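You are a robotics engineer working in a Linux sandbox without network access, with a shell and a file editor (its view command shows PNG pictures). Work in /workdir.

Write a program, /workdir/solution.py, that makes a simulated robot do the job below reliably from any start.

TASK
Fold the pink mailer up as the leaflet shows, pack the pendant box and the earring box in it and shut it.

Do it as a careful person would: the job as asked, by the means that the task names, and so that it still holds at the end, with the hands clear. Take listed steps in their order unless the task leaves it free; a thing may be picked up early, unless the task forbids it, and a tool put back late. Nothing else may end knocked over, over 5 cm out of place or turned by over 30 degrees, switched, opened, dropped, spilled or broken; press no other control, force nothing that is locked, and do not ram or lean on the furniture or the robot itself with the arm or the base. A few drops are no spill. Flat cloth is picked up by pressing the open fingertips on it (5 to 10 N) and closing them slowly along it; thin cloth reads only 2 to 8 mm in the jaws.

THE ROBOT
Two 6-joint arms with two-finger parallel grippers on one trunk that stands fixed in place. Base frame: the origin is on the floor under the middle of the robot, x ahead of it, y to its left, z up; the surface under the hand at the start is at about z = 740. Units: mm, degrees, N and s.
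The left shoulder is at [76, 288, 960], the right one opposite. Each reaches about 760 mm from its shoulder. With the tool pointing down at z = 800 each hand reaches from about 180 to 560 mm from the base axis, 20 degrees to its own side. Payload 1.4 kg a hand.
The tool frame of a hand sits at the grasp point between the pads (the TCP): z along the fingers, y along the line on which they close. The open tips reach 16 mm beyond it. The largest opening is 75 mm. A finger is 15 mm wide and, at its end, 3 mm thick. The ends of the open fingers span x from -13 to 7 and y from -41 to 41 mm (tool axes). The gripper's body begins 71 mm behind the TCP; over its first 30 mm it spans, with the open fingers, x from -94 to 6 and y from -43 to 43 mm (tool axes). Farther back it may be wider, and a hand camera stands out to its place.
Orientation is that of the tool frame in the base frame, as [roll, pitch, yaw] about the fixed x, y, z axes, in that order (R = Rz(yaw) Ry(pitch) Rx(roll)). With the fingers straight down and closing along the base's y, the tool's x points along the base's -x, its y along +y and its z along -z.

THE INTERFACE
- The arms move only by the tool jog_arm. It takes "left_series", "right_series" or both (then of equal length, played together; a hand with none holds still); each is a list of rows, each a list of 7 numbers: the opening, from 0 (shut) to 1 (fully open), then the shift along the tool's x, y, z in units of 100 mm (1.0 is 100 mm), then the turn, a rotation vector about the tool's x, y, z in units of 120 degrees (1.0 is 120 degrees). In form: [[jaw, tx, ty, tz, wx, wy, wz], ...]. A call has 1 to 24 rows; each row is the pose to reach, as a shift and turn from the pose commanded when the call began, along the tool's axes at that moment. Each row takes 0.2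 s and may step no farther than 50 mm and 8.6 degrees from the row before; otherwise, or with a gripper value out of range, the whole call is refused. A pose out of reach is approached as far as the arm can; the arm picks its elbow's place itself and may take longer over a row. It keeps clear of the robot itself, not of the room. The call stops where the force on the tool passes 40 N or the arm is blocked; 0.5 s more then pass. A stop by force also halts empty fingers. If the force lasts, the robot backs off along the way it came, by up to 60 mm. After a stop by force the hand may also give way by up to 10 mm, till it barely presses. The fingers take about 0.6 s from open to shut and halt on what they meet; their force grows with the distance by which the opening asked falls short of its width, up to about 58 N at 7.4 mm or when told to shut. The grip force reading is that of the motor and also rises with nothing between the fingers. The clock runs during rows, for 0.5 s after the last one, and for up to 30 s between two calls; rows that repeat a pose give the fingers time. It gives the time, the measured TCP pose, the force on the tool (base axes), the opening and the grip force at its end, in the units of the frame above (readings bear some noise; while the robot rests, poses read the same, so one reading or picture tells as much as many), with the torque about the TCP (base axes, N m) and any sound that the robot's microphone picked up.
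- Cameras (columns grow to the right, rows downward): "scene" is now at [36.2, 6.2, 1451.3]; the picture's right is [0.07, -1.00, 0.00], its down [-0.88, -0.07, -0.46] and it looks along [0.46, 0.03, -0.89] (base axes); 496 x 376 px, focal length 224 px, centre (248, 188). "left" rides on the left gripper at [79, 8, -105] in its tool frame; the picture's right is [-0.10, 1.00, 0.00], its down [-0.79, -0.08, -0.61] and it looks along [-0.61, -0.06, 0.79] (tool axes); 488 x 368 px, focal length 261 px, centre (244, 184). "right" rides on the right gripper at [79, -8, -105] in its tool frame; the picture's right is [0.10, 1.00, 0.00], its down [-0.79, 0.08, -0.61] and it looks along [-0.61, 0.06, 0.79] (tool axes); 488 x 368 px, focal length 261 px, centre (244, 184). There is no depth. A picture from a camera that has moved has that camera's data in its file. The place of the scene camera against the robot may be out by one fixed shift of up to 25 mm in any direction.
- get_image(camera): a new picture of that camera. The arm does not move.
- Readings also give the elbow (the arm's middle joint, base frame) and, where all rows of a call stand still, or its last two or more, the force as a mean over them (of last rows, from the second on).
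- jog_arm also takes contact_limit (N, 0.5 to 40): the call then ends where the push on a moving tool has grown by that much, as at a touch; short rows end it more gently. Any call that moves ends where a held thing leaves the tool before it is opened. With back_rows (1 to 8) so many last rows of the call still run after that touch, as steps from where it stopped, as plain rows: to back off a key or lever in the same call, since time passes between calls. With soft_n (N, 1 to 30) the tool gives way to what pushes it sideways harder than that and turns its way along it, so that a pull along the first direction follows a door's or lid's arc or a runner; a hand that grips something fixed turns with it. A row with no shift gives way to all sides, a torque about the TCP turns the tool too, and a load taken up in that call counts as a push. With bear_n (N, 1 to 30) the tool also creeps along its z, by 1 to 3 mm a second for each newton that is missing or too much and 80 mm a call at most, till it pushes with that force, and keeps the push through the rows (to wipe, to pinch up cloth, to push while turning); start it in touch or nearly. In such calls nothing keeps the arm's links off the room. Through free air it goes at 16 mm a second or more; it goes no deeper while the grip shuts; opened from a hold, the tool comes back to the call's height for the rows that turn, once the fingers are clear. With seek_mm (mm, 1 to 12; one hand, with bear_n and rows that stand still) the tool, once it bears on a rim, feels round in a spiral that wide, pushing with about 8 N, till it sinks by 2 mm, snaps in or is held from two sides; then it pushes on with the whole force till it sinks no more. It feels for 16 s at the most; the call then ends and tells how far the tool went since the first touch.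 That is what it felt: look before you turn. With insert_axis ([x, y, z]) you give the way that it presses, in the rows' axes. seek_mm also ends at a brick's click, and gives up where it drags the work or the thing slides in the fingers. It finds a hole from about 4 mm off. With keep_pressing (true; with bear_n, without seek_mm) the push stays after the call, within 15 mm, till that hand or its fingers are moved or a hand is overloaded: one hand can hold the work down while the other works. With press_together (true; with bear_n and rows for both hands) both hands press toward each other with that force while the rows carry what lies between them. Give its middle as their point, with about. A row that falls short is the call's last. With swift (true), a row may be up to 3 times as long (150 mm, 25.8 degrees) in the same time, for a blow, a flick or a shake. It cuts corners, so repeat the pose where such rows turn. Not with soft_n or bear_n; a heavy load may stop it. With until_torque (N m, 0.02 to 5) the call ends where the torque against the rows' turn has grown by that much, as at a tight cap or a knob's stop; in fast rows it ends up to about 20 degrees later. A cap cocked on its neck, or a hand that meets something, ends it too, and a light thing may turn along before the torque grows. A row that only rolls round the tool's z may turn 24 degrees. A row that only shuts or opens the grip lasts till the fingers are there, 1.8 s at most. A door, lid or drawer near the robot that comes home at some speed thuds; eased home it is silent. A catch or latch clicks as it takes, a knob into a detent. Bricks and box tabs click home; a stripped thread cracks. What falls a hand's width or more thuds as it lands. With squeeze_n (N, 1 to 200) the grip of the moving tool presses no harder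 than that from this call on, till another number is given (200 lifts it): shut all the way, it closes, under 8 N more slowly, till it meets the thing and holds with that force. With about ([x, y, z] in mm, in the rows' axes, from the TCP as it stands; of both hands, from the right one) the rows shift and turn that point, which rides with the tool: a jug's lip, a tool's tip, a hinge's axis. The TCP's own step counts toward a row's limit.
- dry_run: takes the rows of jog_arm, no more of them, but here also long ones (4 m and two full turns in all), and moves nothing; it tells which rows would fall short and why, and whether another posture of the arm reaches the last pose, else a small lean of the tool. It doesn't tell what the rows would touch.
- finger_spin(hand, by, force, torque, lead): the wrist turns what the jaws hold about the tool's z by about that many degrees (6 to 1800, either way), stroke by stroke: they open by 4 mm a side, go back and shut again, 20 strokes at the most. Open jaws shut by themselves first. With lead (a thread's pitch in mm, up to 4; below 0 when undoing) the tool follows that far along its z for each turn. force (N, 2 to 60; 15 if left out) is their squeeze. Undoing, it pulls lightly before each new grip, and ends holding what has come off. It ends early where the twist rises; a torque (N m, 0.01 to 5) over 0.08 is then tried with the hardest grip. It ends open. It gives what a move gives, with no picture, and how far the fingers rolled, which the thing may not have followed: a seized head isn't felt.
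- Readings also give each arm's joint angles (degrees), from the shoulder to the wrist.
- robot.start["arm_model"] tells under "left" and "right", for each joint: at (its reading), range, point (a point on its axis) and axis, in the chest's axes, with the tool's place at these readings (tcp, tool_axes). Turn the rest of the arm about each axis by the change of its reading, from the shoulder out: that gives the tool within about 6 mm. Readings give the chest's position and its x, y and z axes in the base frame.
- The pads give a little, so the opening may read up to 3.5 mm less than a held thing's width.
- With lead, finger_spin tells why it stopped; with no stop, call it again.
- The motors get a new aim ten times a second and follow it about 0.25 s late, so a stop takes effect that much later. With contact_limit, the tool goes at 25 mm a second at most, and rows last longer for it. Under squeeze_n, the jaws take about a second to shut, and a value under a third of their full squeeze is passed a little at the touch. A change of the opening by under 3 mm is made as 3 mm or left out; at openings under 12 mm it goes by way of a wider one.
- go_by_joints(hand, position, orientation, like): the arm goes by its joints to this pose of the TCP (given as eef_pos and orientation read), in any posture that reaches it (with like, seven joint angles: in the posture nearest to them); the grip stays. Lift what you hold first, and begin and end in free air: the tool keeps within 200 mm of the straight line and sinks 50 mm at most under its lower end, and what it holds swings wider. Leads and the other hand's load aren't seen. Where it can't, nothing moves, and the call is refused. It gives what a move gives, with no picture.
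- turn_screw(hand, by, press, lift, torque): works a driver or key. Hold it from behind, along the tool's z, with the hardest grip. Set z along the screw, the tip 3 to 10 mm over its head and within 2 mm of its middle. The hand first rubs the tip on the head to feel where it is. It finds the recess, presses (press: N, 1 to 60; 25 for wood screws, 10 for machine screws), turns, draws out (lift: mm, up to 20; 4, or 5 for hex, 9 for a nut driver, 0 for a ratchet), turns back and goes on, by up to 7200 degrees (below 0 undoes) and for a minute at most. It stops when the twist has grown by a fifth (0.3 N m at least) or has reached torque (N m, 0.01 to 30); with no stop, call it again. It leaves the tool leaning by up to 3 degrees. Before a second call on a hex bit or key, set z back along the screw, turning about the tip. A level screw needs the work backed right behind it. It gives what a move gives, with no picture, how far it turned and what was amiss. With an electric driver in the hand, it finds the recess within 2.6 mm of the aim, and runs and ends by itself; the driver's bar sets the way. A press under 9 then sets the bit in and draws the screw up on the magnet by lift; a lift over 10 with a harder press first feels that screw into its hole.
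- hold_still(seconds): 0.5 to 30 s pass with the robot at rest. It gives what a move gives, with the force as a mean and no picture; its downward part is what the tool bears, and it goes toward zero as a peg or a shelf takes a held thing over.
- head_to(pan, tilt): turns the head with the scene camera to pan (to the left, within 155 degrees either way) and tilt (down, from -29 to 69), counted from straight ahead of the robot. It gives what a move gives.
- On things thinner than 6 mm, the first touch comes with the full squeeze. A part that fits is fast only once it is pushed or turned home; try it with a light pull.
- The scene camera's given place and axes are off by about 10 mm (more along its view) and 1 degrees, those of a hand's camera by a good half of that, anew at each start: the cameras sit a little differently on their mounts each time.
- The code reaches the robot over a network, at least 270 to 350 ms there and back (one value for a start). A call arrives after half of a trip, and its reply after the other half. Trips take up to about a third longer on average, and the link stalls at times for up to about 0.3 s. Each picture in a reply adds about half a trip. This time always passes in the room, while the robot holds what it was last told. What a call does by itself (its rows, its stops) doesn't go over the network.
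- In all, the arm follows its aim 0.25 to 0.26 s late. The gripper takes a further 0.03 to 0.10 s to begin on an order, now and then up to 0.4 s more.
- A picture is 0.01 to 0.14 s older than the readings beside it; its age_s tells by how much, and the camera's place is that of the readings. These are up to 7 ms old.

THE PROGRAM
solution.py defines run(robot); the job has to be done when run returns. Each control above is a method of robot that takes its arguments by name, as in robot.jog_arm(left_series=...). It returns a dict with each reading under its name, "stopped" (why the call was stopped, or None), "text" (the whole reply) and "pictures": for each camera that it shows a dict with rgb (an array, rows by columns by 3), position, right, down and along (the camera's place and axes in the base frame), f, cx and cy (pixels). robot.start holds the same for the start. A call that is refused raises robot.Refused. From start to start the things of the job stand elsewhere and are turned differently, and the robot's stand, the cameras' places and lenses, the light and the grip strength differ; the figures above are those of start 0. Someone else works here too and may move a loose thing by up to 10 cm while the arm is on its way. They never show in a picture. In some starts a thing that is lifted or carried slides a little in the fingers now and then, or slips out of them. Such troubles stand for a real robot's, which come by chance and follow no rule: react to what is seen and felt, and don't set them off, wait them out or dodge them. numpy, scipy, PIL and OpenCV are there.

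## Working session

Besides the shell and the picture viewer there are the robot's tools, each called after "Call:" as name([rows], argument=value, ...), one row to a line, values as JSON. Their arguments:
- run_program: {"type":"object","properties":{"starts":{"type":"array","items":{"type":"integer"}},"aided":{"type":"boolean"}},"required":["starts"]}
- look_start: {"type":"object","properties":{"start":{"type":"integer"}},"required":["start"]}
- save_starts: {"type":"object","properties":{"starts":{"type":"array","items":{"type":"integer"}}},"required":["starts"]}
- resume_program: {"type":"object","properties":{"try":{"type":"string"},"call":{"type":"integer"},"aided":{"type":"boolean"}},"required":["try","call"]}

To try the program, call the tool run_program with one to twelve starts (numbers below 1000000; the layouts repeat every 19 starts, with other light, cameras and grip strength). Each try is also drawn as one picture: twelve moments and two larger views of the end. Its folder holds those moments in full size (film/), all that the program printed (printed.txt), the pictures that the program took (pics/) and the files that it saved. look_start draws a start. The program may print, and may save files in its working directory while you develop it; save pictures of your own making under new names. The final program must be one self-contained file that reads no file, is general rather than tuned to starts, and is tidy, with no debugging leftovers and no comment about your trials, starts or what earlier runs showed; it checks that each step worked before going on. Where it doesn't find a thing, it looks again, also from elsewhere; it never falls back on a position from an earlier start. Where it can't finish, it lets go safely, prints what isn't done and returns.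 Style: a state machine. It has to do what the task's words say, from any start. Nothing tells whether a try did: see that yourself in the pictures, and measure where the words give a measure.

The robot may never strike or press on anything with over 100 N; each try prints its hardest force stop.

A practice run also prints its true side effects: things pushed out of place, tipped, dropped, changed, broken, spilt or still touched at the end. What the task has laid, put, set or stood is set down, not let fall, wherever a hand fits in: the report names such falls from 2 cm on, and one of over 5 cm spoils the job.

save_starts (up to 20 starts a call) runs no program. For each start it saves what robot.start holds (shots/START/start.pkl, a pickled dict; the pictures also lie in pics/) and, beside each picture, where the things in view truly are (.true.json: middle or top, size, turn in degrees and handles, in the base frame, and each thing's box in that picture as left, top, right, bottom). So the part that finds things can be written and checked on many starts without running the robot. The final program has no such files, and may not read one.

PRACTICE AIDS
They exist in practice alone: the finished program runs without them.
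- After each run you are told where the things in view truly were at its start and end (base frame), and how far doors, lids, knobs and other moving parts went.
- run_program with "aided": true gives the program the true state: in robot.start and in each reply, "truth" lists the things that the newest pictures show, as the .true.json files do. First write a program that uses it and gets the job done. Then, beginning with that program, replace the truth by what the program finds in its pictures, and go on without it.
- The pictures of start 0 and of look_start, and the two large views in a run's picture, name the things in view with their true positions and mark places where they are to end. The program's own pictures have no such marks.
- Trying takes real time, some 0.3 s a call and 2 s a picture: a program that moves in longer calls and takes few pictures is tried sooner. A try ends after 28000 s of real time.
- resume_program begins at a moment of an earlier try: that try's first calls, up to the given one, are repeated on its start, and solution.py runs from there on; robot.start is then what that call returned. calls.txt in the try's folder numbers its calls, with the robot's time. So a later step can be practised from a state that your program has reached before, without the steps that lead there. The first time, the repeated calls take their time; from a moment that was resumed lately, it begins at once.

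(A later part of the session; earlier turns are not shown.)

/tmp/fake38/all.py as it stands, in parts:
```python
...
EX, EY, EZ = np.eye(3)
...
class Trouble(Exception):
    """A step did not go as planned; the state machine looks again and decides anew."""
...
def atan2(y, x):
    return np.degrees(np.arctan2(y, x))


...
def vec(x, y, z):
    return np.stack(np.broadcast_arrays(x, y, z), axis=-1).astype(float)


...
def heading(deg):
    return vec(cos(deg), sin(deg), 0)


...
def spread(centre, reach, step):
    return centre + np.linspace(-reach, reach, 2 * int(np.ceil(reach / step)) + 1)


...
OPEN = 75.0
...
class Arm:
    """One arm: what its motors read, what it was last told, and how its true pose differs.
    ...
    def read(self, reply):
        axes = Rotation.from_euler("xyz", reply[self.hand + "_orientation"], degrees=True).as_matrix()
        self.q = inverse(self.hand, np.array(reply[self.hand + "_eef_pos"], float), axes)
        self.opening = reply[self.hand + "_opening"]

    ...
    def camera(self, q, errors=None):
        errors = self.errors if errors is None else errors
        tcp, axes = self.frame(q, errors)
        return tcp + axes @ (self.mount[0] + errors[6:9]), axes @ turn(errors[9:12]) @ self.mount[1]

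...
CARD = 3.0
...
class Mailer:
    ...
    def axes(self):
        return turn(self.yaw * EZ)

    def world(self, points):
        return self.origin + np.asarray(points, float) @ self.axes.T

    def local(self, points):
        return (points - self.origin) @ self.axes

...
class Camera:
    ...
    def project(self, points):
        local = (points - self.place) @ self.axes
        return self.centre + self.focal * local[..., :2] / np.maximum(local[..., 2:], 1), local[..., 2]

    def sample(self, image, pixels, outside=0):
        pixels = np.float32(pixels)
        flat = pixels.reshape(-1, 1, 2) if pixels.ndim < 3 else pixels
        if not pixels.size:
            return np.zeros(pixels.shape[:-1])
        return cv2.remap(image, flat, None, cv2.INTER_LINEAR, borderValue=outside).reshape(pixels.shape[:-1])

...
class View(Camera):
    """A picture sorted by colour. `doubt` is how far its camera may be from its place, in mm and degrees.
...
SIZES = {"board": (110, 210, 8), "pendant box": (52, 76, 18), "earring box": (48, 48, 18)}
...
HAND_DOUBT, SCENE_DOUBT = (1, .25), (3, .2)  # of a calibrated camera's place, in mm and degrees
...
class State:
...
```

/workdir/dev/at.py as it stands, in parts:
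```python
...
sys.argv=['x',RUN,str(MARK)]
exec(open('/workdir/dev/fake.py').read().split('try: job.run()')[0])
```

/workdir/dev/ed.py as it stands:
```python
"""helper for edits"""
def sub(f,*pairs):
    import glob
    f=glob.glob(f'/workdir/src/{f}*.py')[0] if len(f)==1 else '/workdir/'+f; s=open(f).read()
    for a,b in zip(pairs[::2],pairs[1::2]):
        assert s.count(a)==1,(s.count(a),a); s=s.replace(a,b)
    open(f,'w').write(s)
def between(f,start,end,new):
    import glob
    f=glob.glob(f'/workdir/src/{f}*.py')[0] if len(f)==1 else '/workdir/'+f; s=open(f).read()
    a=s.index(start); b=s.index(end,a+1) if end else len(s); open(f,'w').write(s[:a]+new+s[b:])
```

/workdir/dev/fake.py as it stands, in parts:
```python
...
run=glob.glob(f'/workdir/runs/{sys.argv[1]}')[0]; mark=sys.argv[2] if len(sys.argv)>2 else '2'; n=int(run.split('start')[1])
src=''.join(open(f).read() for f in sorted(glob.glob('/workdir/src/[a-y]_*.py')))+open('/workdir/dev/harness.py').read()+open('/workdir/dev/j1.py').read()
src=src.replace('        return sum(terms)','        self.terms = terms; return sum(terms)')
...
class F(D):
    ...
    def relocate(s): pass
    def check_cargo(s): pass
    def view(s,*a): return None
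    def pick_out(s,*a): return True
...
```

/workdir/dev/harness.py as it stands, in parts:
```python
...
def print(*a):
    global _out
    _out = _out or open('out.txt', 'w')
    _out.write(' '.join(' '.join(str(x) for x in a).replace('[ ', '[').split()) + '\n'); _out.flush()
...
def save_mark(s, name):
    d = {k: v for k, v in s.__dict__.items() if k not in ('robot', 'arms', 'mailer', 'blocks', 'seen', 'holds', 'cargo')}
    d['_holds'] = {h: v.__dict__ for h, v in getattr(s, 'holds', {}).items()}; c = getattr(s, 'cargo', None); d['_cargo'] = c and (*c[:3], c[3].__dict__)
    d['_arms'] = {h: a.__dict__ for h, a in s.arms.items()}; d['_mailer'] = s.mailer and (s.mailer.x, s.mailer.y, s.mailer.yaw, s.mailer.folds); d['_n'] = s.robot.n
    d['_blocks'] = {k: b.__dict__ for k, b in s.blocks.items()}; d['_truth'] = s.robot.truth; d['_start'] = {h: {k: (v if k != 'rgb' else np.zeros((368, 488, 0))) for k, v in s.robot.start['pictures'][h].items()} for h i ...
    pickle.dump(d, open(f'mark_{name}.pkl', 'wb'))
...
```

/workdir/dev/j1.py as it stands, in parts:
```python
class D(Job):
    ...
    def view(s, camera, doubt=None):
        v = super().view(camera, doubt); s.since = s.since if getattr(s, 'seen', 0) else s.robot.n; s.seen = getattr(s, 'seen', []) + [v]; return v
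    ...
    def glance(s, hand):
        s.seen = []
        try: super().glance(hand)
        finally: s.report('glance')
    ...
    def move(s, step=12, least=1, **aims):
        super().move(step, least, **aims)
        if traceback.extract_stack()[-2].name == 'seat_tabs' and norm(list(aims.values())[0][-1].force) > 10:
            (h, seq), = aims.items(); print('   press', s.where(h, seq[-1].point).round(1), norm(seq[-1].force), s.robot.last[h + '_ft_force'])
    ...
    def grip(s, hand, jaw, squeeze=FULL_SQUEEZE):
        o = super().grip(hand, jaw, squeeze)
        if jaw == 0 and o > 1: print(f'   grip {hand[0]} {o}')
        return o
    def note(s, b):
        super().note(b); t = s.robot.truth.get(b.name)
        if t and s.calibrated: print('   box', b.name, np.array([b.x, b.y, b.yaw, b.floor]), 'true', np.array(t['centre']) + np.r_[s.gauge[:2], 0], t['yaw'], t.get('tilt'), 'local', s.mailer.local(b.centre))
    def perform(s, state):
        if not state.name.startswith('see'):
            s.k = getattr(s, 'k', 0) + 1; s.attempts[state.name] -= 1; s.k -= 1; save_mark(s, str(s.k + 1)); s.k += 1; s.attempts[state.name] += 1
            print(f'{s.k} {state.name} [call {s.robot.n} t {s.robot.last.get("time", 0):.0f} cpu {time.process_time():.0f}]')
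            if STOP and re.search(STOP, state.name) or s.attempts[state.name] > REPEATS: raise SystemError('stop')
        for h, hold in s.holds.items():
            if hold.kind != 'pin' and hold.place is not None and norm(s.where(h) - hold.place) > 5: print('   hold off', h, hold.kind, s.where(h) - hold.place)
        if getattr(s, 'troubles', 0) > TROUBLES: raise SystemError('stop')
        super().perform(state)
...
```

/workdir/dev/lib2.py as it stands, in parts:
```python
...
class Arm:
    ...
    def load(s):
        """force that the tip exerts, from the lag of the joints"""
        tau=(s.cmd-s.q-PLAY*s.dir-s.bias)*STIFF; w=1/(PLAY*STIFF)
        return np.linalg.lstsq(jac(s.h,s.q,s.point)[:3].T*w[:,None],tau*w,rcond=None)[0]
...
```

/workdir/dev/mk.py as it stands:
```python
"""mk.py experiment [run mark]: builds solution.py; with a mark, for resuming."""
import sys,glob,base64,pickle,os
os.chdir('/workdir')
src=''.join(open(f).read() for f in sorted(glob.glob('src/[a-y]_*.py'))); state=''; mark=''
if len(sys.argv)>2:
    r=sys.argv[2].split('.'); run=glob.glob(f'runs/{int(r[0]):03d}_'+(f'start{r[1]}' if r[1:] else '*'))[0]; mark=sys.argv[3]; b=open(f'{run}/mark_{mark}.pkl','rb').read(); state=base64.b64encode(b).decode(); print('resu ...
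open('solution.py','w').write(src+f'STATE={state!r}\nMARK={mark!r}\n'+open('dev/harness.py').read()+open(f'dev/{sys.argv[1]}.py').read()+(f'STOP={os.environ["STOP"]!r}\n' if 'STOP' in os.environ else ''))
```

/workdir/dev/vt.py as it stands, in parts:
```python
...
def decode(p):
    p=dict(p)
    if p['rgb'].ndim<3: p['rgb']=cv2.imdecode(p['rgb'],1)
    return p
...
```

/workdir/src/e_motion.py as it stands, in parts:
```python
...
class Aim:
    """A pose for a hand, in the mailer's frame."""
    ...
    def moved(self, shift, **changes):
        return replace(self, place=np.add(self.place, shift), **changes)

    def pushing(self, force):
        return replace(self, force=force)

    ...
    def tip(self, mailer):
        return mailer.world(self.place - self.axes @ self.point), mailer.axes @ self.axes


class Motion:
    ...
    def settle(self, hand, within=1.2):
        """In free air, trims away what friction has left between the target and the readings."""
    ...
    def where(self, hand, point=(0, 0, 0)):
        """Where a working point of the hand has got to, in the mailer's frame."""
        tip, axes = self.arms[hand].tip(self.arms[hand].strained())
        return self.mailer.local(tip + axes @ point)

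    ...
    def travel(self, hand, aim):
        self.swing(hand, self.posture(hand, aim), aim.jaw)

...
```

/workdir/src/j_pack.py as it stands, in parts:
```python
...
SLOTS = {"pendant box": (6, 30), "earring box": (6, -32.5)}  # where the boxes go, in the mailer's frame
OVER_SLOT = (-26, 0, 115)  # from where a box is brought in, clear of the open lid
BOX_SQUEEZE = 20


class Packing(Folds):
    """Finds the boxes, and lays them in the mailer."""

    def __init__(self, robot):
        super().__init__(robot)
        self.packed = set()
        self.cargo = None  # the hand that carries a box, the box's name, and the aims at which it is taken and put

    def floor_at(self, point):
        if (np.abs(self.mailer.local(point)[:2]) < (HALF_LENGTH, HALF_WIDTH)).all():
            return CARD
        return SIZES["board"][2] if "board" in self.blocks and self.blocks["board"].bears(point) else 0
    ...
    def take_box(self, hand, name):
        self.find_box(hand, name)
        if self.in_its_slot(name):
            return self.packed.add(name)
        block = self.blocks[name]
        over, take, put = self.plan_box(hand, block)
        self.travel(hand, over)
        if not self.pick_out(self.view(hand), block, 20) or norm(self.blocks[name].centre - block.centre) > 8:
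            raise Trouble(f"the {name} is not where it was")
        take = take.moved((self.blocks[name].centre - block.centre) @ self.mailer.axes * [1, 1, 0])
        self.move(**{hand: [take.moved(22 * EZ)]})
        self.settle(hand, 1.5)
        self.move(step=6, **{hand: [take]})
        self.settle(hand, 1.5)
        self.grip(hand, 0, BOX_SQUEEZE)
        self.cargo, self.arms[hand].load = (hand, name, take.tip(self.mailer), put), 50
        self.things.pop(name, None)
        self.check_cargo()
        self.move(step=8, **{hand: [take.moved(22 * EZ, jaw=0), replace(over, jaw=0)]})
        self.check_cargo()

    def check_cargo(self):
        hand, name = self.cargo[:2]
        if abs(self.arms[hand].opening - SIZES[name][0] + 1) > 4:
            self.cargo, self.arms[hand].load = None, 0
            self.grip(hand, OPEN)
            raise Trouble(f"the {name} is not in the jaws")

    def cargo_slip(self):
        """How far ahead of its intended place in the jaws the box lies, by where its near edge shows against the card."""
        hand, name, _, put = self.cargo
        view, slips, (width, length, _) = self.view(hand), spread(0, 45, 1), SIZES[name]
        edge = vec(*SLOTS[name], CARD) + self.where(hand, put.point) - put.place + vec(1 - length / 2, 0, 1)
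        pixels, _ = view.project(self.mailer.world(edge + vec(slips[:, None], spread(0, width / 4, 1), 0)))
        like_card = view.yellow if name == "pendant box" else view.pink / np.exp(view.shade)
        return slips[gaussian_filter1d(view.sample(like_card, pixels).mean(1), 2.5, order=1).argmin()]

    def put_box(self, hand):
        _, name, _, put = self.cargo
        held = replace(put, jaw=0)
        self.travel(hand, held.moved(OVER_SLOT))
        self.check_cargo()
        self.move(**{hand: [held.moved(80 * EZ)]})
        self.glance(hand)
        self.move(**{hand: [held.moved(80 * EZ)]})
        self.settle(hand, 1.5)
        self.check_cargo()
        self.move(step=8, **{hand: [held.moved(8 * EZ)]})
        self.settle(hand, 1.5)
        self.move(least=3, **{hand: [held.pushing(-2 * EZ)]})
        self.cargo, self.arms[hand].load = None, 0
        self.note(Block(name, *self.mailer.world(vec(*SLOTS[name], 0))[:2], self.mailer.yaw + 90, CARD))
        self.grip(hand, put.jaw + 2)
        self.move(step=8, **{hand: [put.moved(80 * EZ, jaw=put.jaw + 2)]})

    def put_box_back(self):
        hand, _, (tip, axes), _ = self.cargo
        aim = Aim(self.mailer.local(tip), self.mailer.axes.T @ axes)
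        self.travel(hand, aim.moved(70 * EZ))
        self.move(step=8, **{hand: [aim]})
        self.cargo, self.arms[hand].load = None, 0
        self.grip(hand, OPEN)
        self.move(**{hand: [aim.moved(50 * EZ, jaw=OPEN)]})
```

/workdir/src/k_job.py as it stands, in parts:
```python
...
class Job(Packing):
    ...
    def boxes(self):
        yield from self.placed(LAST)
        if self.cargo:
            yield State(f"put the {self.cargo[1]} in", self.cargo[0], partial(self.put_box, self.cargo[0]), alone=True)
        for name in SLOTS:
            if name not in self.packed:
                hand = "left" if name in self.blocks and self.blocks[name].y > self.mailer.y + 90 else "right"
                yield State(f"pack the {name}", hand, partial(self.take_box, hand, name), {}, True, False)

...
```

```bash
cd /workdir && cat > /tmp/e.py <<'E'
exec(open('/workdir/dev/ed.py').read())
sub('j','''BOX_SQUEEZE = 20

''','''BOX_SQUEEZE = 20
MOST_SLIP = 11  # a box that lies farther off in the jaws is put back and taken anew


@dataclass
class Cargo:
    """A box in a hand."""
    hand: str
    name: str
    source: tuple      # the place and axes of the fingertips where they took it
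    put: Aim           # the aim at which it lies in its slot
    slip: float = 0.0  # how far it lies ahead of its intended place in the jaws

''',
'''        self.cargo = None  # the hand that carries a box, the box's name, and the aims at which it is taken and put
''','''        self.cargo = None
''',
"self.arms[hand].load = (hand, name, take.tip(self.mailer), put), 50","self.arms[hand].load = Cargo(hand, name, take.tip(self.mailer), put), 50",
"        hand, name = self.cargo[:2]\n","        hand, name = self.cargo.hand, self.cargo.name\n")
between('j','    def cargo_slip','        self.cargo, self.arms[hand].load = None, 0\n        self.note(','''    def measure_slip(self):
        """Finds the box's place in the jaws by where its near edge shows against the mailer."""
        hand, name, put = self.cargo.hand, self.cargo.name, self.cargo.put
        view, slips, (width, length, _) = self.view(hand), spread(0, 45, 1), SIZES[name]
        edge = vec(*SLOTS[name], CARD) + self.where(hand, put.point) - put.place + vec(2.5 - length / 2, 0, 1.5)
        pixels, _ = view.project(self.mailer.world(edge + vec(slips[:, None], spread(0, width / 4, 1), 0)))
        like_card = view.yellow if name == "pendant box" else view.pink / np.exp(view.shade)
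        self.cargo.slip = slips[gaussian_filter1d(view.sample(like_card, pixels).mean(1), 2.5, order=1).argmin()]
        if abs(self.cargo.slip) > MOST_SLIP:
            raise Trouble(f"the {name} lies {abs(self.cargo.slip):.0f} mm off in the jaws")

    def put_box(self):
        hand, name, put = self.cargo.hand, self.cargo.name, self.cargo.put
        self.travel(hand, put.moved(OVER_SLOT, jaw=0))
        self.check_cargo()
        self.glance(hand)
        self.measure_slip()
        held = put.moved(-self.cargo.slip / 2 * EX, jaw=0)
        self.move(**{hand: [held.moved(80 * EZ)]})
        self.glance(hand)
        self.move(**{hand: [held.moved(80 * EZ)]})
        self.settle(hand, 1.5)
        self.check_cargo()
        self.move(step=8, **{hand: [held.moved(8 * EZ)]})
        self.settle(hand, 1.5)
        self.move(least=3, **{hand: [held.pushing(-2 * EZ)]})
''')
sub('j','[put.moved(80 * EZ, jaw=put.jaw + 2)]','[held.moved(80 * EZ, jaw=put.jaw + 2)]')
between('j','    def put_box_back','        self.cargo, self.arms[hand].load = None, 0\n        self.grip(hand, OPEN)\n        self.move(**{hand: [aim.moved(50','''    def put_box_back(self):
        hand, (tip, axes) = self.cargo.hand, self.cargo.source
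        ahead = heading(atan2(axes[1, 2], axes[0, 2]))
        aim = Aim(self.mailer.local(tip - self.cargo.slip * ahead), self.mailer.axes.T @ axes)
        self.travel(hand, aim.moved(45 * EZ))
        self.move(step=8, **{hand: [aim.moved(8 * EZ)]})
        self.settle(hand, 1.5)
        self.move(least=3, **{hand: [aim.pushing(-2 * EZ)]})
''')
sub('j','aim.moved(50 * EZ, jaw=OPEN)','aim.moved(45 * EZ, jaw=OPEN)')
sub('k','''        if self.cargo:
            yield State(f"put the {self.cargo[1]} in", self.cargo[0], partial(self.put_box, self.cargo[0]), alone=True)
''','''        if self.cargo:
            if abs(self.cargo.slip) > MOST_SLIP:
                yield State(f"put the {self.cargo.name} back", self.cargo.hand, self.put_box_back, {}, True, False)
            yield State(f"put the {self.cargo.name} in", self.cargo.hand, self.put_box, alone=True)
''')
sub('dev/harness.py',"d['_cargo'] = c and (*c[:3], c[3].__dict__)","d['_cargo'] = c and (c.hand, c.name, c.source, c.put.__dict__, c.slip)")
sub('dev/j1.py','''    def perform(s, state):''','''    def measure_slip(s):
        try: super().measure_slip()
        finally: print('   slip', s.cargo.slip)
    def perform(s, state):''')
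sub('dev/fake.py','''    def check_cargo(s): pass''','''    def check_cargo(s): pass
    def measure_slip(s): pass''')
E
python3 /tmp/e.py; grep -o "c = d.pop('_cargo'.*" dev/harness.py; cat src/e_motion.py | sed -n '/^class Motion/,$p'
```

```text
c = d.pop('_cargo', None); [setattr(v, 'place', job.where(h)) for h, v in job.holds.items() if v.place is None]; job.cargo = c and (*c[:3], Aim(**c[3])); job.__dict__.update(d)
class Motion:
    """Moves the soft arms: each command leads its target by the friction and the load to be expected."""

    def __init__(self, robot):
        self.robot = robot
        self.arms = {hand: Arm(hand, robot.start) for hand in SIDE}
        self.mailer = None
        self.things = {}  # balls that outline the other things on the table
        self.clicks = 0   # how many clicks the microphone has picked up
        self.chance = np.random.default_rng(0)

    # -- commands

    def jog(self, series, **options):
        """Plays (joint command, opening) rows of equal number for one hand or both."""
        rows, arguments = self.divided(series), {}
        before = {hand: (arm.command, arm.q) for hand, arm in self.arms.items()}
        for hand in rows:
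            arm, (commands, jaws) = self.arms[hand], zip(*rows[hand][:MOST_ROWS])
            start, chain = Chain(hand, arm.command), Chain(hand, commands)
            shifts, turns = (chain.tcp - start.tcp) @ start.axes / 100, rotvec(start.axes.T @ chain.axes) / 120
            arguments[hand + "_series"] = np.c_[np.clip(np.array(jaws) / OPEN, 0, 1), shifts, turns].tolist()
            arm.adrift |= arm.asked < arm.opening - 1 < max(jaws)
            arm.command, arm.jaw, arm.asked = commands[-1], jaws[-1], jaws[-1]
        reply, done = self.robot.jog_arm(**arguments, **options), MOST_ROWS
        for arm in self.arms.values():
            arm.read(reply)
        self.clicks += "".join(re.findall(r"heard: .*", reply["text"])).count("click")
        slip = re.search(r"row (\d+).*left the tool", reply["stopped"] or "")
        short = re.search(r"(\w+) hand out of reach.*?row (\d+).*?short by (?!0\.0 mm and \d\.)([\d.]+)",
                          reply["text"])
        if slip:
            done = int(slip[1])
            for hand in rows:
                self.arms[hand].command = self.arms[hand].q
                rows[hand] += rows[hand][-1:]
            self.press_again(rows, before)
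        elif short:
            for hand in rows:
                commands = [before[hand][0]] + [q for q, _ in rows[hand][:int(short[2])]]
                self.arms[hand].fall_short(*commands[-2:], float(short[3]) * (hand == short[1]))
            raise (Crowded if "other arm" in reply["text"] else Trouble)(f"the {short[1]} hand fell short of its aim")
        elif reply["stopped"]:
            for hand in rows:
                self.arms[hand].halt()
            self.press_again(rows, before)
            raise Trouble(f"an arm stopped: {reply['stopped']}")
        if len(rows[hand]) > done:
            self.jog({hand: rest[done:] for hand, rest in rows.items()}, **options)

    def divided(self, series):
        """The rows, with more between them wherever a step would be too long."""
        rows, last = {hand: [] for hand in series}, {hand: self.arms[hand].command for hand in series}
        for step in zip(*series.values()):
            ends = [Chain(hand, [last[hand], q]) for hand, (q, _) in zip(series, step)]
            parts = 1 + int(max(max(norm(c.tcp[1] - c.tcp[0]) / 45, norm(rotvec(c.axes[0].T @ c.axes[1])) / 8)
                                for c in ends))
            for hand, (q, jaw) in zip(series, step):
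                rows[hand] += [(between, jaw) for between in np.linspace(last[hand], q, parts + 1)[1:]]
                last[hand] = q
        return rows

    def press_again(self, moved, before):
        """A stop also sets the resting arm's command to where that arm stood, which takes its push away."""
        for hand in set(SIDE) - set(moved):
            arm = self.arms[hand]
            command, arm.command = before[hand]
            if arm.push.any():
                self.jog({hand: [(command, arm.jaw)] * 2})

    def lead(self, hand, targets, jaws, pushes):
        arm, rows = self.arms[hand], []
        if (joint_margin(np.array(targets)) < np.minimum(1, joint_margin(arm.target) - .5)).any():
            raise Trouble(f"the {hand} hand cannot reach its aim")
        for q, jaw, push in zip(targets, jaws, pushes):
            arm.drift = np.clip(arm.drift + (q - arm.target) / .1, -1, 1)
            arm.target, arm.push = q, push
            rows.append((q + PLAY * arm.drift + arm.trim + push * (1 / STIFFNESS + FLEX), jaw))
        return rows

    def torques(self, hand, q, aim):
        """Torques for the aim's push, or for as much of it as keeps the command near and off the robot's body."""
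        chain = Chain(hand, q)
        push = chain.torques(chain.tcp + chain.axes @ (TIP + aim.point), self.mailer.axes @ aim.force)
        pushes = np.linspace(0, 1, 21)[:, None] * push
        commands = q + pushes * (1 / STIFFNESS + FLEX)
        room = self.arms[hand].clearance(commands, aim.jaw, ROBOT_BODY).min(0)
        able = (room >= min(room[0], 0)) & (norm(Chain(hand, commands).tcp - chain.tcp) < MOST_LEAD)
        return pushes[able][-1]

    def move(self, step=12, least=1, **aims):
        """Takes one hand or both through their aims in straight lines, `step` mm a row."""
        series = {hand: [] for hand in aims}
        for ends in zip(*aims.values()):
            legs = [(self.arms[hand].tip(self.arms[hand].target), aim.tip(self.mailer))
                    for hand, aim in zip(aims, ends)]
            count = max(least, *(int(max(norm(b[0] - a[0]), 3 * norm(rotvec(a[1].T @ b[1]))) / step) + 1
                                 for a, b in legs))
            share = np.linspace(0, 1, count + 1)[1:, None]
            for hand, aim, (a, b) in zip(aims, ends, legs):
                arm = self.arms[hand]
                targets = arm.posture(a[0] + share * (b[0] - a[0]), a[1] @ turn(share * rotvec(a[1].T @ b[1])))
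                push = self.torques(hand, targets[-1], aim)
                series[hand] += self.lead(hand, targets, arm.jaw + share[:, 0] * (aim.jaw - arm.jaw),
                                          arm.push + share * (push - arm.push))
                arm.jaw = aim.jaw
        self.jog(series)

    def grip(self, hand, jaw, squeeze=FULL_SQUEEZE):
        self.arms[hand].squeeze = squeeze
        self.jog({hand: [(self.arms[hand].command, jaw)]}, squeeze_n=squeeze)
        return self.arms[hand].opening

    def settle(self, hand, within=1.2):
        """In free air, trims away what friction has left between the target and the readings."""
        arm = self.arms[hand]
        for _ in range(4):
            if norm(arm.tip()[0] - arm.tip(arm.target)[0]) < within:
                return
            miss, changed = arm.target - arm.q, arm.resume()
            off = np.abs(miss) > .08
            arm.drift = np.where(off, np.clip(arm.drift + 1.2 * np.sign(miss), -1, 1), arm.drift)
            arm.trim = np.clip(arm.trim + .7 * miss * off * (not changed), -1.2, 1.2)
            self.jog({hand: self.lead(hand, [arm.target], [arm.jaw], [arm.push])})

    def where(self, hand, point=(0, 0, 0)):
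        """Where a working point of the hand has got to, in the mailer's frame."""
        tip, axes = self.arms[hand].tip(self.arms[hand].strained())
        return self.mailer.local(tip + axes @ point)

    def now(self, hand):
        """The aim at which the hand stays as it is, without pushing."""
        tip, axes = self.arms[hand].tip(self.arms[hand].target)
        return Aim(self.mailer.local(tip), self.mailer.axes.T @ axes, self.arms[hand].jaw)

    def drive(self, hand, aims, most=4.0, within=3.0):
        """Goes through aims against a load, pushing up to `most` N harder wherever the hand lags. Gives the last lag."""
        arm, extra, lag = self.arms[hand], 0.0, 0.0
        for aim in aims:
            way = np.array(aim.force) / max(norm(aim.force), 1e-6)
            for _ in range(3):
                self.move(step=7, least=2, **{hand: [replace(aim, force=aim.force + extra * way)]})
                lag, spent = (aim.place - self.where(hand, aim.point)) @ way, extra >= most
                chain = Chain(hand, arm.q)
                levers = chain.torques(chain.tcp + chain.axes @ TIP, self.mailer.axes @ way)
                give = levers ** 2 @ np.radians(1000 / STIFFNESS + 1000 * FLEX)
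                extra = np.clip(extra + .8 * lag / (give + .5), -norm(aim.force) / 2, most)
                if lag < within or spent:
                    break
        return lag

    def insist(self, most, within, step, **aims):
        """Goes to one aim a hand, and aims up to `most` mm beyond while the hands lag."""
        shift = np.zeros(3)
        for _ in range(3):
            self.move(step=step, least=3, **{hand: [aim.moved(shift)] for hand, aim in aims.items()})
            lag = np.mean([aim.place - self.where(hand, aim.point) for hand, aim in aims.items()], 0)
            if norm(lag) < within:
                break
            shift = (shift + .8 * lag) * min(1, most / norm(shift + .8 * lag))

    # -- free moves

    def posture(self, hand, aim):
        return self.arms[hand].posture(*aim.tip(self.mailer))

    def obstacles(self, hand):
        other = self.arms[OTHER[hand]]
        around = [ROBOT_BODY, other.outline(other.q, other.jaw) + [0, 0, 0, 15], *self.things.values()]
        return np.concatenate(around + ([self.mailer.outline()] if self.mailer else []))

    def room(self, hand, postures, jaw, obstacles):
        arm = self.arms[hand]
        room = [*arm.clearance(postures, jaw, obstacles), *arm.headroom(postures, jaw)]
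        if arm.load:
            room.append((norm(obstacles[:, :3] - arm.tip(postures)[0][:, None]) - obstacles[:, 3]).min(1) - arm.load)
        return np.min(room, axis=0)

    def apart(self, hand, postures, jaw):
        """For each posture, how far the arm keeps from the other one."""
        other = self.arms[OTHER[hand]]
        return self.arms[hand].clearance(postures, jaw, other.outline(other.q, other.jaw)).min(0)

    def route(self, hand, goal, jaw, berth):
        """Postures between which the arm can go straight by its joints, with a berth for the other arm; or None."""
        arm, obstacles, ends = self.arms[hand], self.obstacles(hand), np.array([self.arms[hand].target, goal])
        margin = min(14, joint_margin(ends).min() - .1)

        def rooms(postures):
            return np.array([self.room(hand, postures, jaw, obstacles), self.apart(hand, postures, jaw) - berth])

        at_ends, tips = rooms(ends), arm.tip(ends)[0]

        def spare(postures):
            needed = np.minimum(18, (at_ends[..., None] - 2 + .15 * norm(arm.tip(postures)[0] - tips[:, None])).min(1))
            return np.minimum((rooms(postures) - needed).min(0), joint_margin(postures) - margin)

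        def free(a, b):
            postures = np.linspace(a, b, int(np.abs(b - a).max() / 2) + 4)
            return all((spare(postures[k::4]) >= 0).all() for k in (2, 0, 1, 3))

        def ways_out(q):
            tip, axes = arm.tip(q)
            shifts = [-b * axes[:, 2] + u * EZ for b, u in ((70, 0), (0, 60), (50, 70), (0, 140), (130, 40))]
            return [[q]] + [[q, p] for p in arm.posture(tip + np.array(shifts), axes) if free(q, p)]

        def grown(tree):
            way = tree[self.chance.integers(len(tree))]
            tip, axes = arm.tip(way[-1])
            postures = arm.posture(tip + self.chance.normal(size=(12, 3)) * 45 + 20 * EZ,
                                   turn(self.chance.normal(size=(12, 3)) * 10) @ axes)
            best = postures[spare(postures).argmax()]
            return [way + [best]] if free(way[-1], best) else []

        outs, ins, tried = ways_out(ends[0]), ways_out(goal), set()
        for _ in range(150):
            for (i, out), (k, into) in itertools.product(enumerate(outs), enumerate(ins)):
                if (i, k) not in tried and (max(i, k) < 6 or i == len(outs) - 1 and k < 4 or k == len(ins) - 1 and i < 4):
                    tried.add((i, k))
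                    if free(out[-1], into[-1]):
                        return out[1:] + into[::-1]
            homeward = [next((way for way in tree[:-4:-1] + tree[:6] if free(way[-1], PARK)), None) for tree in (outs, ins)]
            if all(homeward):
                return homeward[0][1:] + [PARK] + homeward[1][::-1]
            outs, ins = (tree + ([] if way else grown(tree)) for tree, way in zip((outs, ins), homeward))
        return None

    def swing(self, hand, goal, jaw):
        """Takes an arm through free air to a posture."""
        arm = self.arms[hand]
        if joint_margin(goal) < 1:
            raise Trouble(f"the {hand} hand cannot reach its aim")
        widest, targets, last = max(jaw, arm.jaw), [], arm.target
        route = self.route(hand, goal, widest, 45) or self.route(hand, goal, widest, 15)
        if not route:
            raise Crowded(f"the {hand} hand finds no free way")
        for q in route:
            share = np.linspace(0, 1, int(np.abs(q - last).max() / 5) + 3)[1:, None]
            targets += list(last + (q - last) * (share + share ** 2 * (3 - 2 * share)) / 2)
            last = q
        arm.trim = np.zeros(6)
        rows = self.lead(hand, targets, np.linspace(arm.jaw, jaw, len(targets)), np.zeros((len(targets), 6)))
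        self.jog({hand: rows}, squeeze_n=arm.squeeze if arm.load else FULL_SQUEEZE)
        arm.resume()

    def travel(self, hand, aim):
        self.swing(hand, self.posture(hand, aim), aim.jaw)

    def park(self, hand):
        if norm(PARK - self.arms[hand].target) > 8:
            self.swing(hand, PARK, self.arms[hand].jaw)
```

```bash
cd /workdir && sed -i "s/job.cargo = c and (\*c\[:3\], Aim(\*\*c\[3\]))/job.cargo = c and Cargo(*c[:3], Aim(**c[3]), *c[4:])/" dev/harness.py && STOP='tuck flap|hold the left' python3 dev/mk.py j1 129.39 24
```

```text
resume 129_start39 call 408
```

Call:
resume_program(try="129_start39", call=408, aided=true)

```text
start 39: the program ran to its end; ended at 1243 s after 77 calls; force stops 0; side effects: none; picture: runs/131_start39/film.png
truly, at the start (base frame, mm): pink mailer middle [397.0, 191.0, 741.0], turned -118.0 degrees; pendant box middle [495.0, -201.0, 757.0], turned 164.0 degrees; pink mailer inside top [400.0, 189.0, 743.0], turned -118.0 degrees; earring box middle [525.0, -101.0, 757.0], turned 164.0 degrees; pink mailer right front ear middle [271.0, 135.0, 741.0], turned to -0.0 degrees (shut 90.0, open 0.0); pink mailer front wall middle [322.0, 232.0, 741.0], turned to 0.0 degrees (shut 90.0, open 0.0); pink mailer right outer wall middle [340.0, 86.0, 741.0], turned to -0.0 degrees (shut 90.0, open 0.0); pink mailer right wall top middle [323.0, 55.0, 741.0], turned to 0.0 degrees (shut 90.0, open 0.0); pink mailer right inner wall middle [307.0, 25.0, 741.0], turned to 0.0 degrees (shut 90.0, open 0.0); pink mailer left front ear middle [375.0, 327.0, 741.0], turned to -0.0 degrees (shut 90.0, open 0.0); pink mailer right back ear middle [419.0, 56.0, 741.0], turned to 0.0 degrees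 (shut 90.0, open 0.0); pink mailer back wall middle [472.0, 151.0, 741.0], turned to -0.0 degrees (shut 90.0, open 0.0); pink mailer left outer wall middle [454.0, 297.0, 741.0], turned to -0.0 degrees (shut 90.0, open 0.0); pink mailer left wall top middle [470.0, 328.0, 741.0], turned to 0.0 degrees (shut 90.0, open 0.0); pink mailer left back ear middle [523.0, 247.0, 741.0], turned to 0.0 degrees (shut 90.0, open 0.0); pink mailer right lid wing middle [499.0, 23.0, 741.0], turned to 0.0 degrees (shut 90.0, open 0.0)
truly, at the end (base frame, mm): pink mailer middle [420.0, 108.0, 741.0], turned -88.0 degrees; pendant box middle [425.0, 138.0, 752.0], turned 92.0 degrees; pink mailer inside top [424.0, 108.0, 743.0], turned -88.0 degrees; earring box middle [429.0, 76.0, 752.0], turned 91.0 degrees; pink mailer lid middle [476.0, 110.0, 857.0], turned to -0.8 degrees (shut 90.0, open 0.0); pink mailer tuck flap middle [477.0, 110.0, 937.0], turned to 0.2 degrees (shut 90.0, open 0.0); pink mailer right wall top middle [423.0, 22.0, 805.0], turned to 85.3 degrees (shut 90.0, open 0.0); pink mailer front wall middle [365.0, 105.0, 773.0], turned to 89.4 degrees (shut 90.0, open 0.0); pink mailer right lid wing middle [480.0, 10.0, 857.0], turned to -0.1 degrees (shut 90.0, open 0.0); pink mailer right inner wall middle [423.0, 26.0, 774.0], turned to 94.0 degrees (shut 90.0, open 0.0); pink mailer left wall top middle [416.0, 193.0, 805.0], turned to 82.2 degrees (shut 90.0, open 0.0); pink mailer right outer wall middle [423.0, 19.0, 773.0], turned to 89.6 degrees (shut 90.0, open 0.0); pink mailer back wall middle [474.0, 110.0, 773.0], turned to 89.4 degrees (shut 90.0, open 0.0); pink mailer right back ear middle [453.0, 24.0, 772.0], turned to 89.5 degrees (shut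 90.0, open 0.0); pink mailer left lid wing middle [473.0, 210.0, 857.0], turned to -3.4 degrees (shut 90.0, open 0.0); pink mailer left inner wall middle [416.0, 189.0, 774.0], turned to 97.1 degrees (shut 90.0, open 0.0)
truly, parts that move: pink mailer right front ear turns from 90 (shut) to 0 (open) degrees: -0 at the start, -0 to 164.2 on the way, 89.5 at the end; pink mailer front wall turns from 90 (shut) to 0 (open) degrees: 0 at the start, 0 to 90.1 on the way, 89.4 at the end; pink mailer right outer wall turns from 90 (shut) to 0 (open) degrees: -0 at the start, -0.8 to 90.4 on the way, 89.6 at the end; pink mailer right wall top turns from 90 (shut) to 0 (open) degrees: 0 at the start, -0.7 to 98.3 on the way, 85.3 at the end; pink mailer right inner wall turns from 90 (shut) to 0 (open) degrees: 0 at the start, 0 to 109.9 on the way, 94 at the end; pink mailer left front ear turns from 90 (shut) to 0 (open) degrees: -0 at the start, -1.5 to 166.3 on the way, 89.5 at the end; pink mailer right back ear turns from 90 (shut) to 0 (open) degrees: 0 at the start, -78.5 to 158.4 on the way, 89.5 at the end; pink mailer back wall turns from 90 (shut) to 0 (open) degrees: -0 at the start, -0.1 to 162.6 on the way, 89.4 at the end
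```

```bash
cd /workdir && cut -c1-180 runs/131_start39/out.txt; python3 dev/mk.py j1
```

```text
24 pack the pendant box [call 408 t 1069 cpu 1]
box pendant box [488.9 -203.8 -17.2 8. ] true [488.9 -203.4 757. ] 164.0 0 local [ 67.8 -311.9 17. ]
plan r cost [0 0 0 4 13] lean 32 to 180 cam -180
box pendant box [500.6 -178.8 -14.3 8. ] true [501.9 -176.4 757. ] 166.0 0 local [ 79.6 -286.9 17. ]
!! ['take_box']
Could not pack the pendant box: the pendant box is not where it was.
relocate 0.000/53 at [419. 108. 0.] off [1.4 -3.7 -0.2]
look 0.000/43 0.000/56 at [416. 114. 0.] off [-1.7 3.2 -0.3] L=-2 lw=-4
25 pack the pendant box [call 422 t 1100 cpu 3]
box pendant box [501.2 -174.1 -14.3 8. ] true [501.9 -176.4 757. ] 166.0 0 local [ 83.6 -288.9 17. ]
plan r cost [0 0 0 0 19] lean 38 to 180 cam -180
box pendant box [499.8 -177.7 -13.9 8. ] true [501.9 -176.4 757. ] 166.0 0 local [ 82.1 -292.5 17. ]
grip r 50.9
26 put the pendant box in [call 431 t 1124 cpu 3]
slip 10.0
box pendant box [424.9 141. 90.6 3. ] true [421.9 141.6 832. ] 91.0 4 local [6. 30. 12.]
look 0.000/64 at [418. 114. -1.] off [1.9 0.6 -0.3] lw=-5
27 pack the pendant box [call 447 t 1156 cpu 5]
box pendant box [424. 140.1 91.8 3. ] true [420.9 138.6 752. ] 92.0 0 local [5.2 26.6 12. ]
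28 pack the earring box [call 449 t 1162 cpu 5]
box earring box [517.9 -100.2 73.5 8. ] true [517.9 -102.4 757. ] 164.0 0 local [102. -212.5 17. ]
plan r cost [0 0 0 2 15] lean 32 to 180 cam -180
box earring box [515. -105.7 73.5 8. ] true [517.9 -102.4 757. ] 164.0 0 local [ 99.2 -218. 17. ]
grip r 47.0
29 put the earring box in [call 461 t 1196 cpu 5]
slip 8.0
box earring box [424.9 79.4 90.2 3. ] true [424.9 79.6 834. ] 90.0 0 local [ 6. -32.5 12. ]
look 0.000/62 at [412. 107. 2.] off [-1.5 1.3 0.1] L=-3 lw=-4
30 pack the earring box [call 482 t 1232 cpu 6]
box earring box [422.3 75.5 -89.8 3. ] true [422.9 74.6 752. ] 91.0 0 local [ 8.9 -32.3 12. ]
31 hold the left wall [call 485 t 1242 cpu 7]
STOPPED
END cpu 6 wall 71 calls 485
```

```bash
cd /workdir && cat > /tmp/e.py <<'E'
exec(open('/workdir/dev/ed.py').read())
between('j','        edge = vec(*SLOTS[name], CARD)','        like_card =','''        edges = vec(*SLOTS[name], CARD + 1.5) + vec(slips[:, None] + 2.5 - length / 2, spread(0, width / 4, 1), 0)
        tip, axes = self.arms[hand].tip()
        pixels, _ = view.project(tip + ((edges - put.place) @ put.axes + put.point) @ axes.T)
''')
sub('dev/j1.py',"finally: print('   slip', s.cargo.slip)","""finally:
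            c = s.cargo; t = s.robot.truth.get(c.name); tip, axes = s.arms[c.hand].tip()
            print('   slip', c.slip, t and ((np.array(t['centre']) + np.r_[s.gauge[:2], 0] - tip) @ axes - c.put.point) @ c.put.axes.T + c.put.place - vec(*SLOTS[c.name], CARD + 9))""")
E
python3 /tmp/e.py; python3 dev/mk.py j1; python3 - <<'E'
exec(open('/workdir/dev/vt.py').read())
exec(''.join(open(f).read() for f in sorted(glob.glob('/workdir/src/[e-j]_*.py'))))
for run in sorted(glob.glob('/workdir/runs/12[79]_*'))+['/workdir/runs/131_start39']:
  marks=sorted((pickle.load(open(f,'rb')) for f in glob.glob(run+'/mark_*.pkl')),key=lambda d:d['_n']); out=[]
  for n,cam,pic,st,truth,mm in pickle.load(open(f'{run}/log.pkl','rb')):
    if cam=='right' and 45<st['right'][1]<53:
        d=[d for d in marks if d['_n']<n][-1]
        if not d.get('_cargo') or n-d['_n']>5: continue
        j=Packing.__new__(Packing); arm=Arm.__new__(Arm); arm.__dict__.update(d['_arms']['right']); arm.q=st['right'][0]; j.arms={'right':arm}; c=d['_cargo']; j.cargo=c=Cargo(*c[:3],Aim(**c[3]))
        v=View(decode(pic),*arm.camera(arm.q),[],HAND_DOUBT,(d['casts']['right'],1)); j.view=lambda h:v
        try: j.measure_slip()
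        except Trouble: pass
        t=[t for t in truth if t['name']==c.name][0]; tip,axes=arm.tip()
        tr=((np.array(t['centre'])+np.r_[d['gauge'][:2],0]-tip)@axes-c.put.point)@c.put.axes.T+c.put.place-vec(*SLOTS[c.name],CARD+9)
        out.append(f'{c.name[:1]} {c.slip:.0f} ({tr[0]:.0f},{tr[2]:.0f})')
  print(run[14:],*out,sep='  ')
E
```

```text
127_start22
127_start23  p 3 (1,1)  e -9 (-7,0)
127_start24  p -1 (1,0)  e 0 (0,1)
127_start25  p 4 (2,2)
127_start26  p -4 (-1,-0)  e -3 (-0,-0)
127_start29  p 5 (5,1)  e -1 (2,1)
127_start31  p 2 (1,-0)  e 2 (0,1)
127_start32  p 4 (3,2)  e -6 (-0,0)
129_start22  p 0 (-0,1)  e -3 (0,1)
129_start25  p 4 (3,-2)  e 0 (-0,-2)
129_start33
129_start34  p -1 (-4,3)  e 0 (-2,3)
129_start35  p 2 (1,1)  e -3 (-6,2)
129_start36  p -2 (-1,1)  e -1 (4,0)
129_start37  p 2 (2,0)  e -7 (-5,0)
129_start38  p 4 (2,3)  e -7 (-9,2)
129_start39  p 37 (31,1)  p 37 (31,-0)  p 36 (32,1)  p 37 (32,1)  p 36 (33,1)
129_start40  p -3 (-0,-2)  e -8 (-6,0)  e -8 (-7,0)  e -8 (-7,-0)  e -12 (-5,-3)
131_start39  p 9 (3,2)  p 9 (3,2)  e 7 (4,2)  e 7 (4,2)
```

```bash
cd /workdir && sed -i 's/^MOST_SLIP = 11/MOST_SLIP = 14/' src/j_pack.py && python3 dev/mk.py j1; cat dev/s.sh
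```

```text
#!/bin/bash
# s.sh run [context]: troubles of each try
cd /workdir; for R in $(ls -d runs/$1_* | sort -V); do echo "== $R: $(grep -E '^[0-9]+ ' $R/out.txt | tail -1 | cut -c1-60) $(tail -2 $R/out.txt | tr '\n' ' ' | cut -c1-110)"; python3 - $R/out.txt <<'P'
import sys,re,collections
last='';c=collections.Counter()
for l in open(sys.argv[1]):
    m=re.match(r'(\d+) (.*) \[call (\d+)',l)
    if m:
        c[m[2]]+=1
        if c[m[2]]>1+m[2].startswith('pack'): print('   again',m[1],m[2])
        last=m[1]
    elif re.match(r'Could|Traceback|\w*Error',l) or l.startswith('TEXT') and 'left the tool' not in l: print('  ',last,l.strip()[:150])
P
done
```

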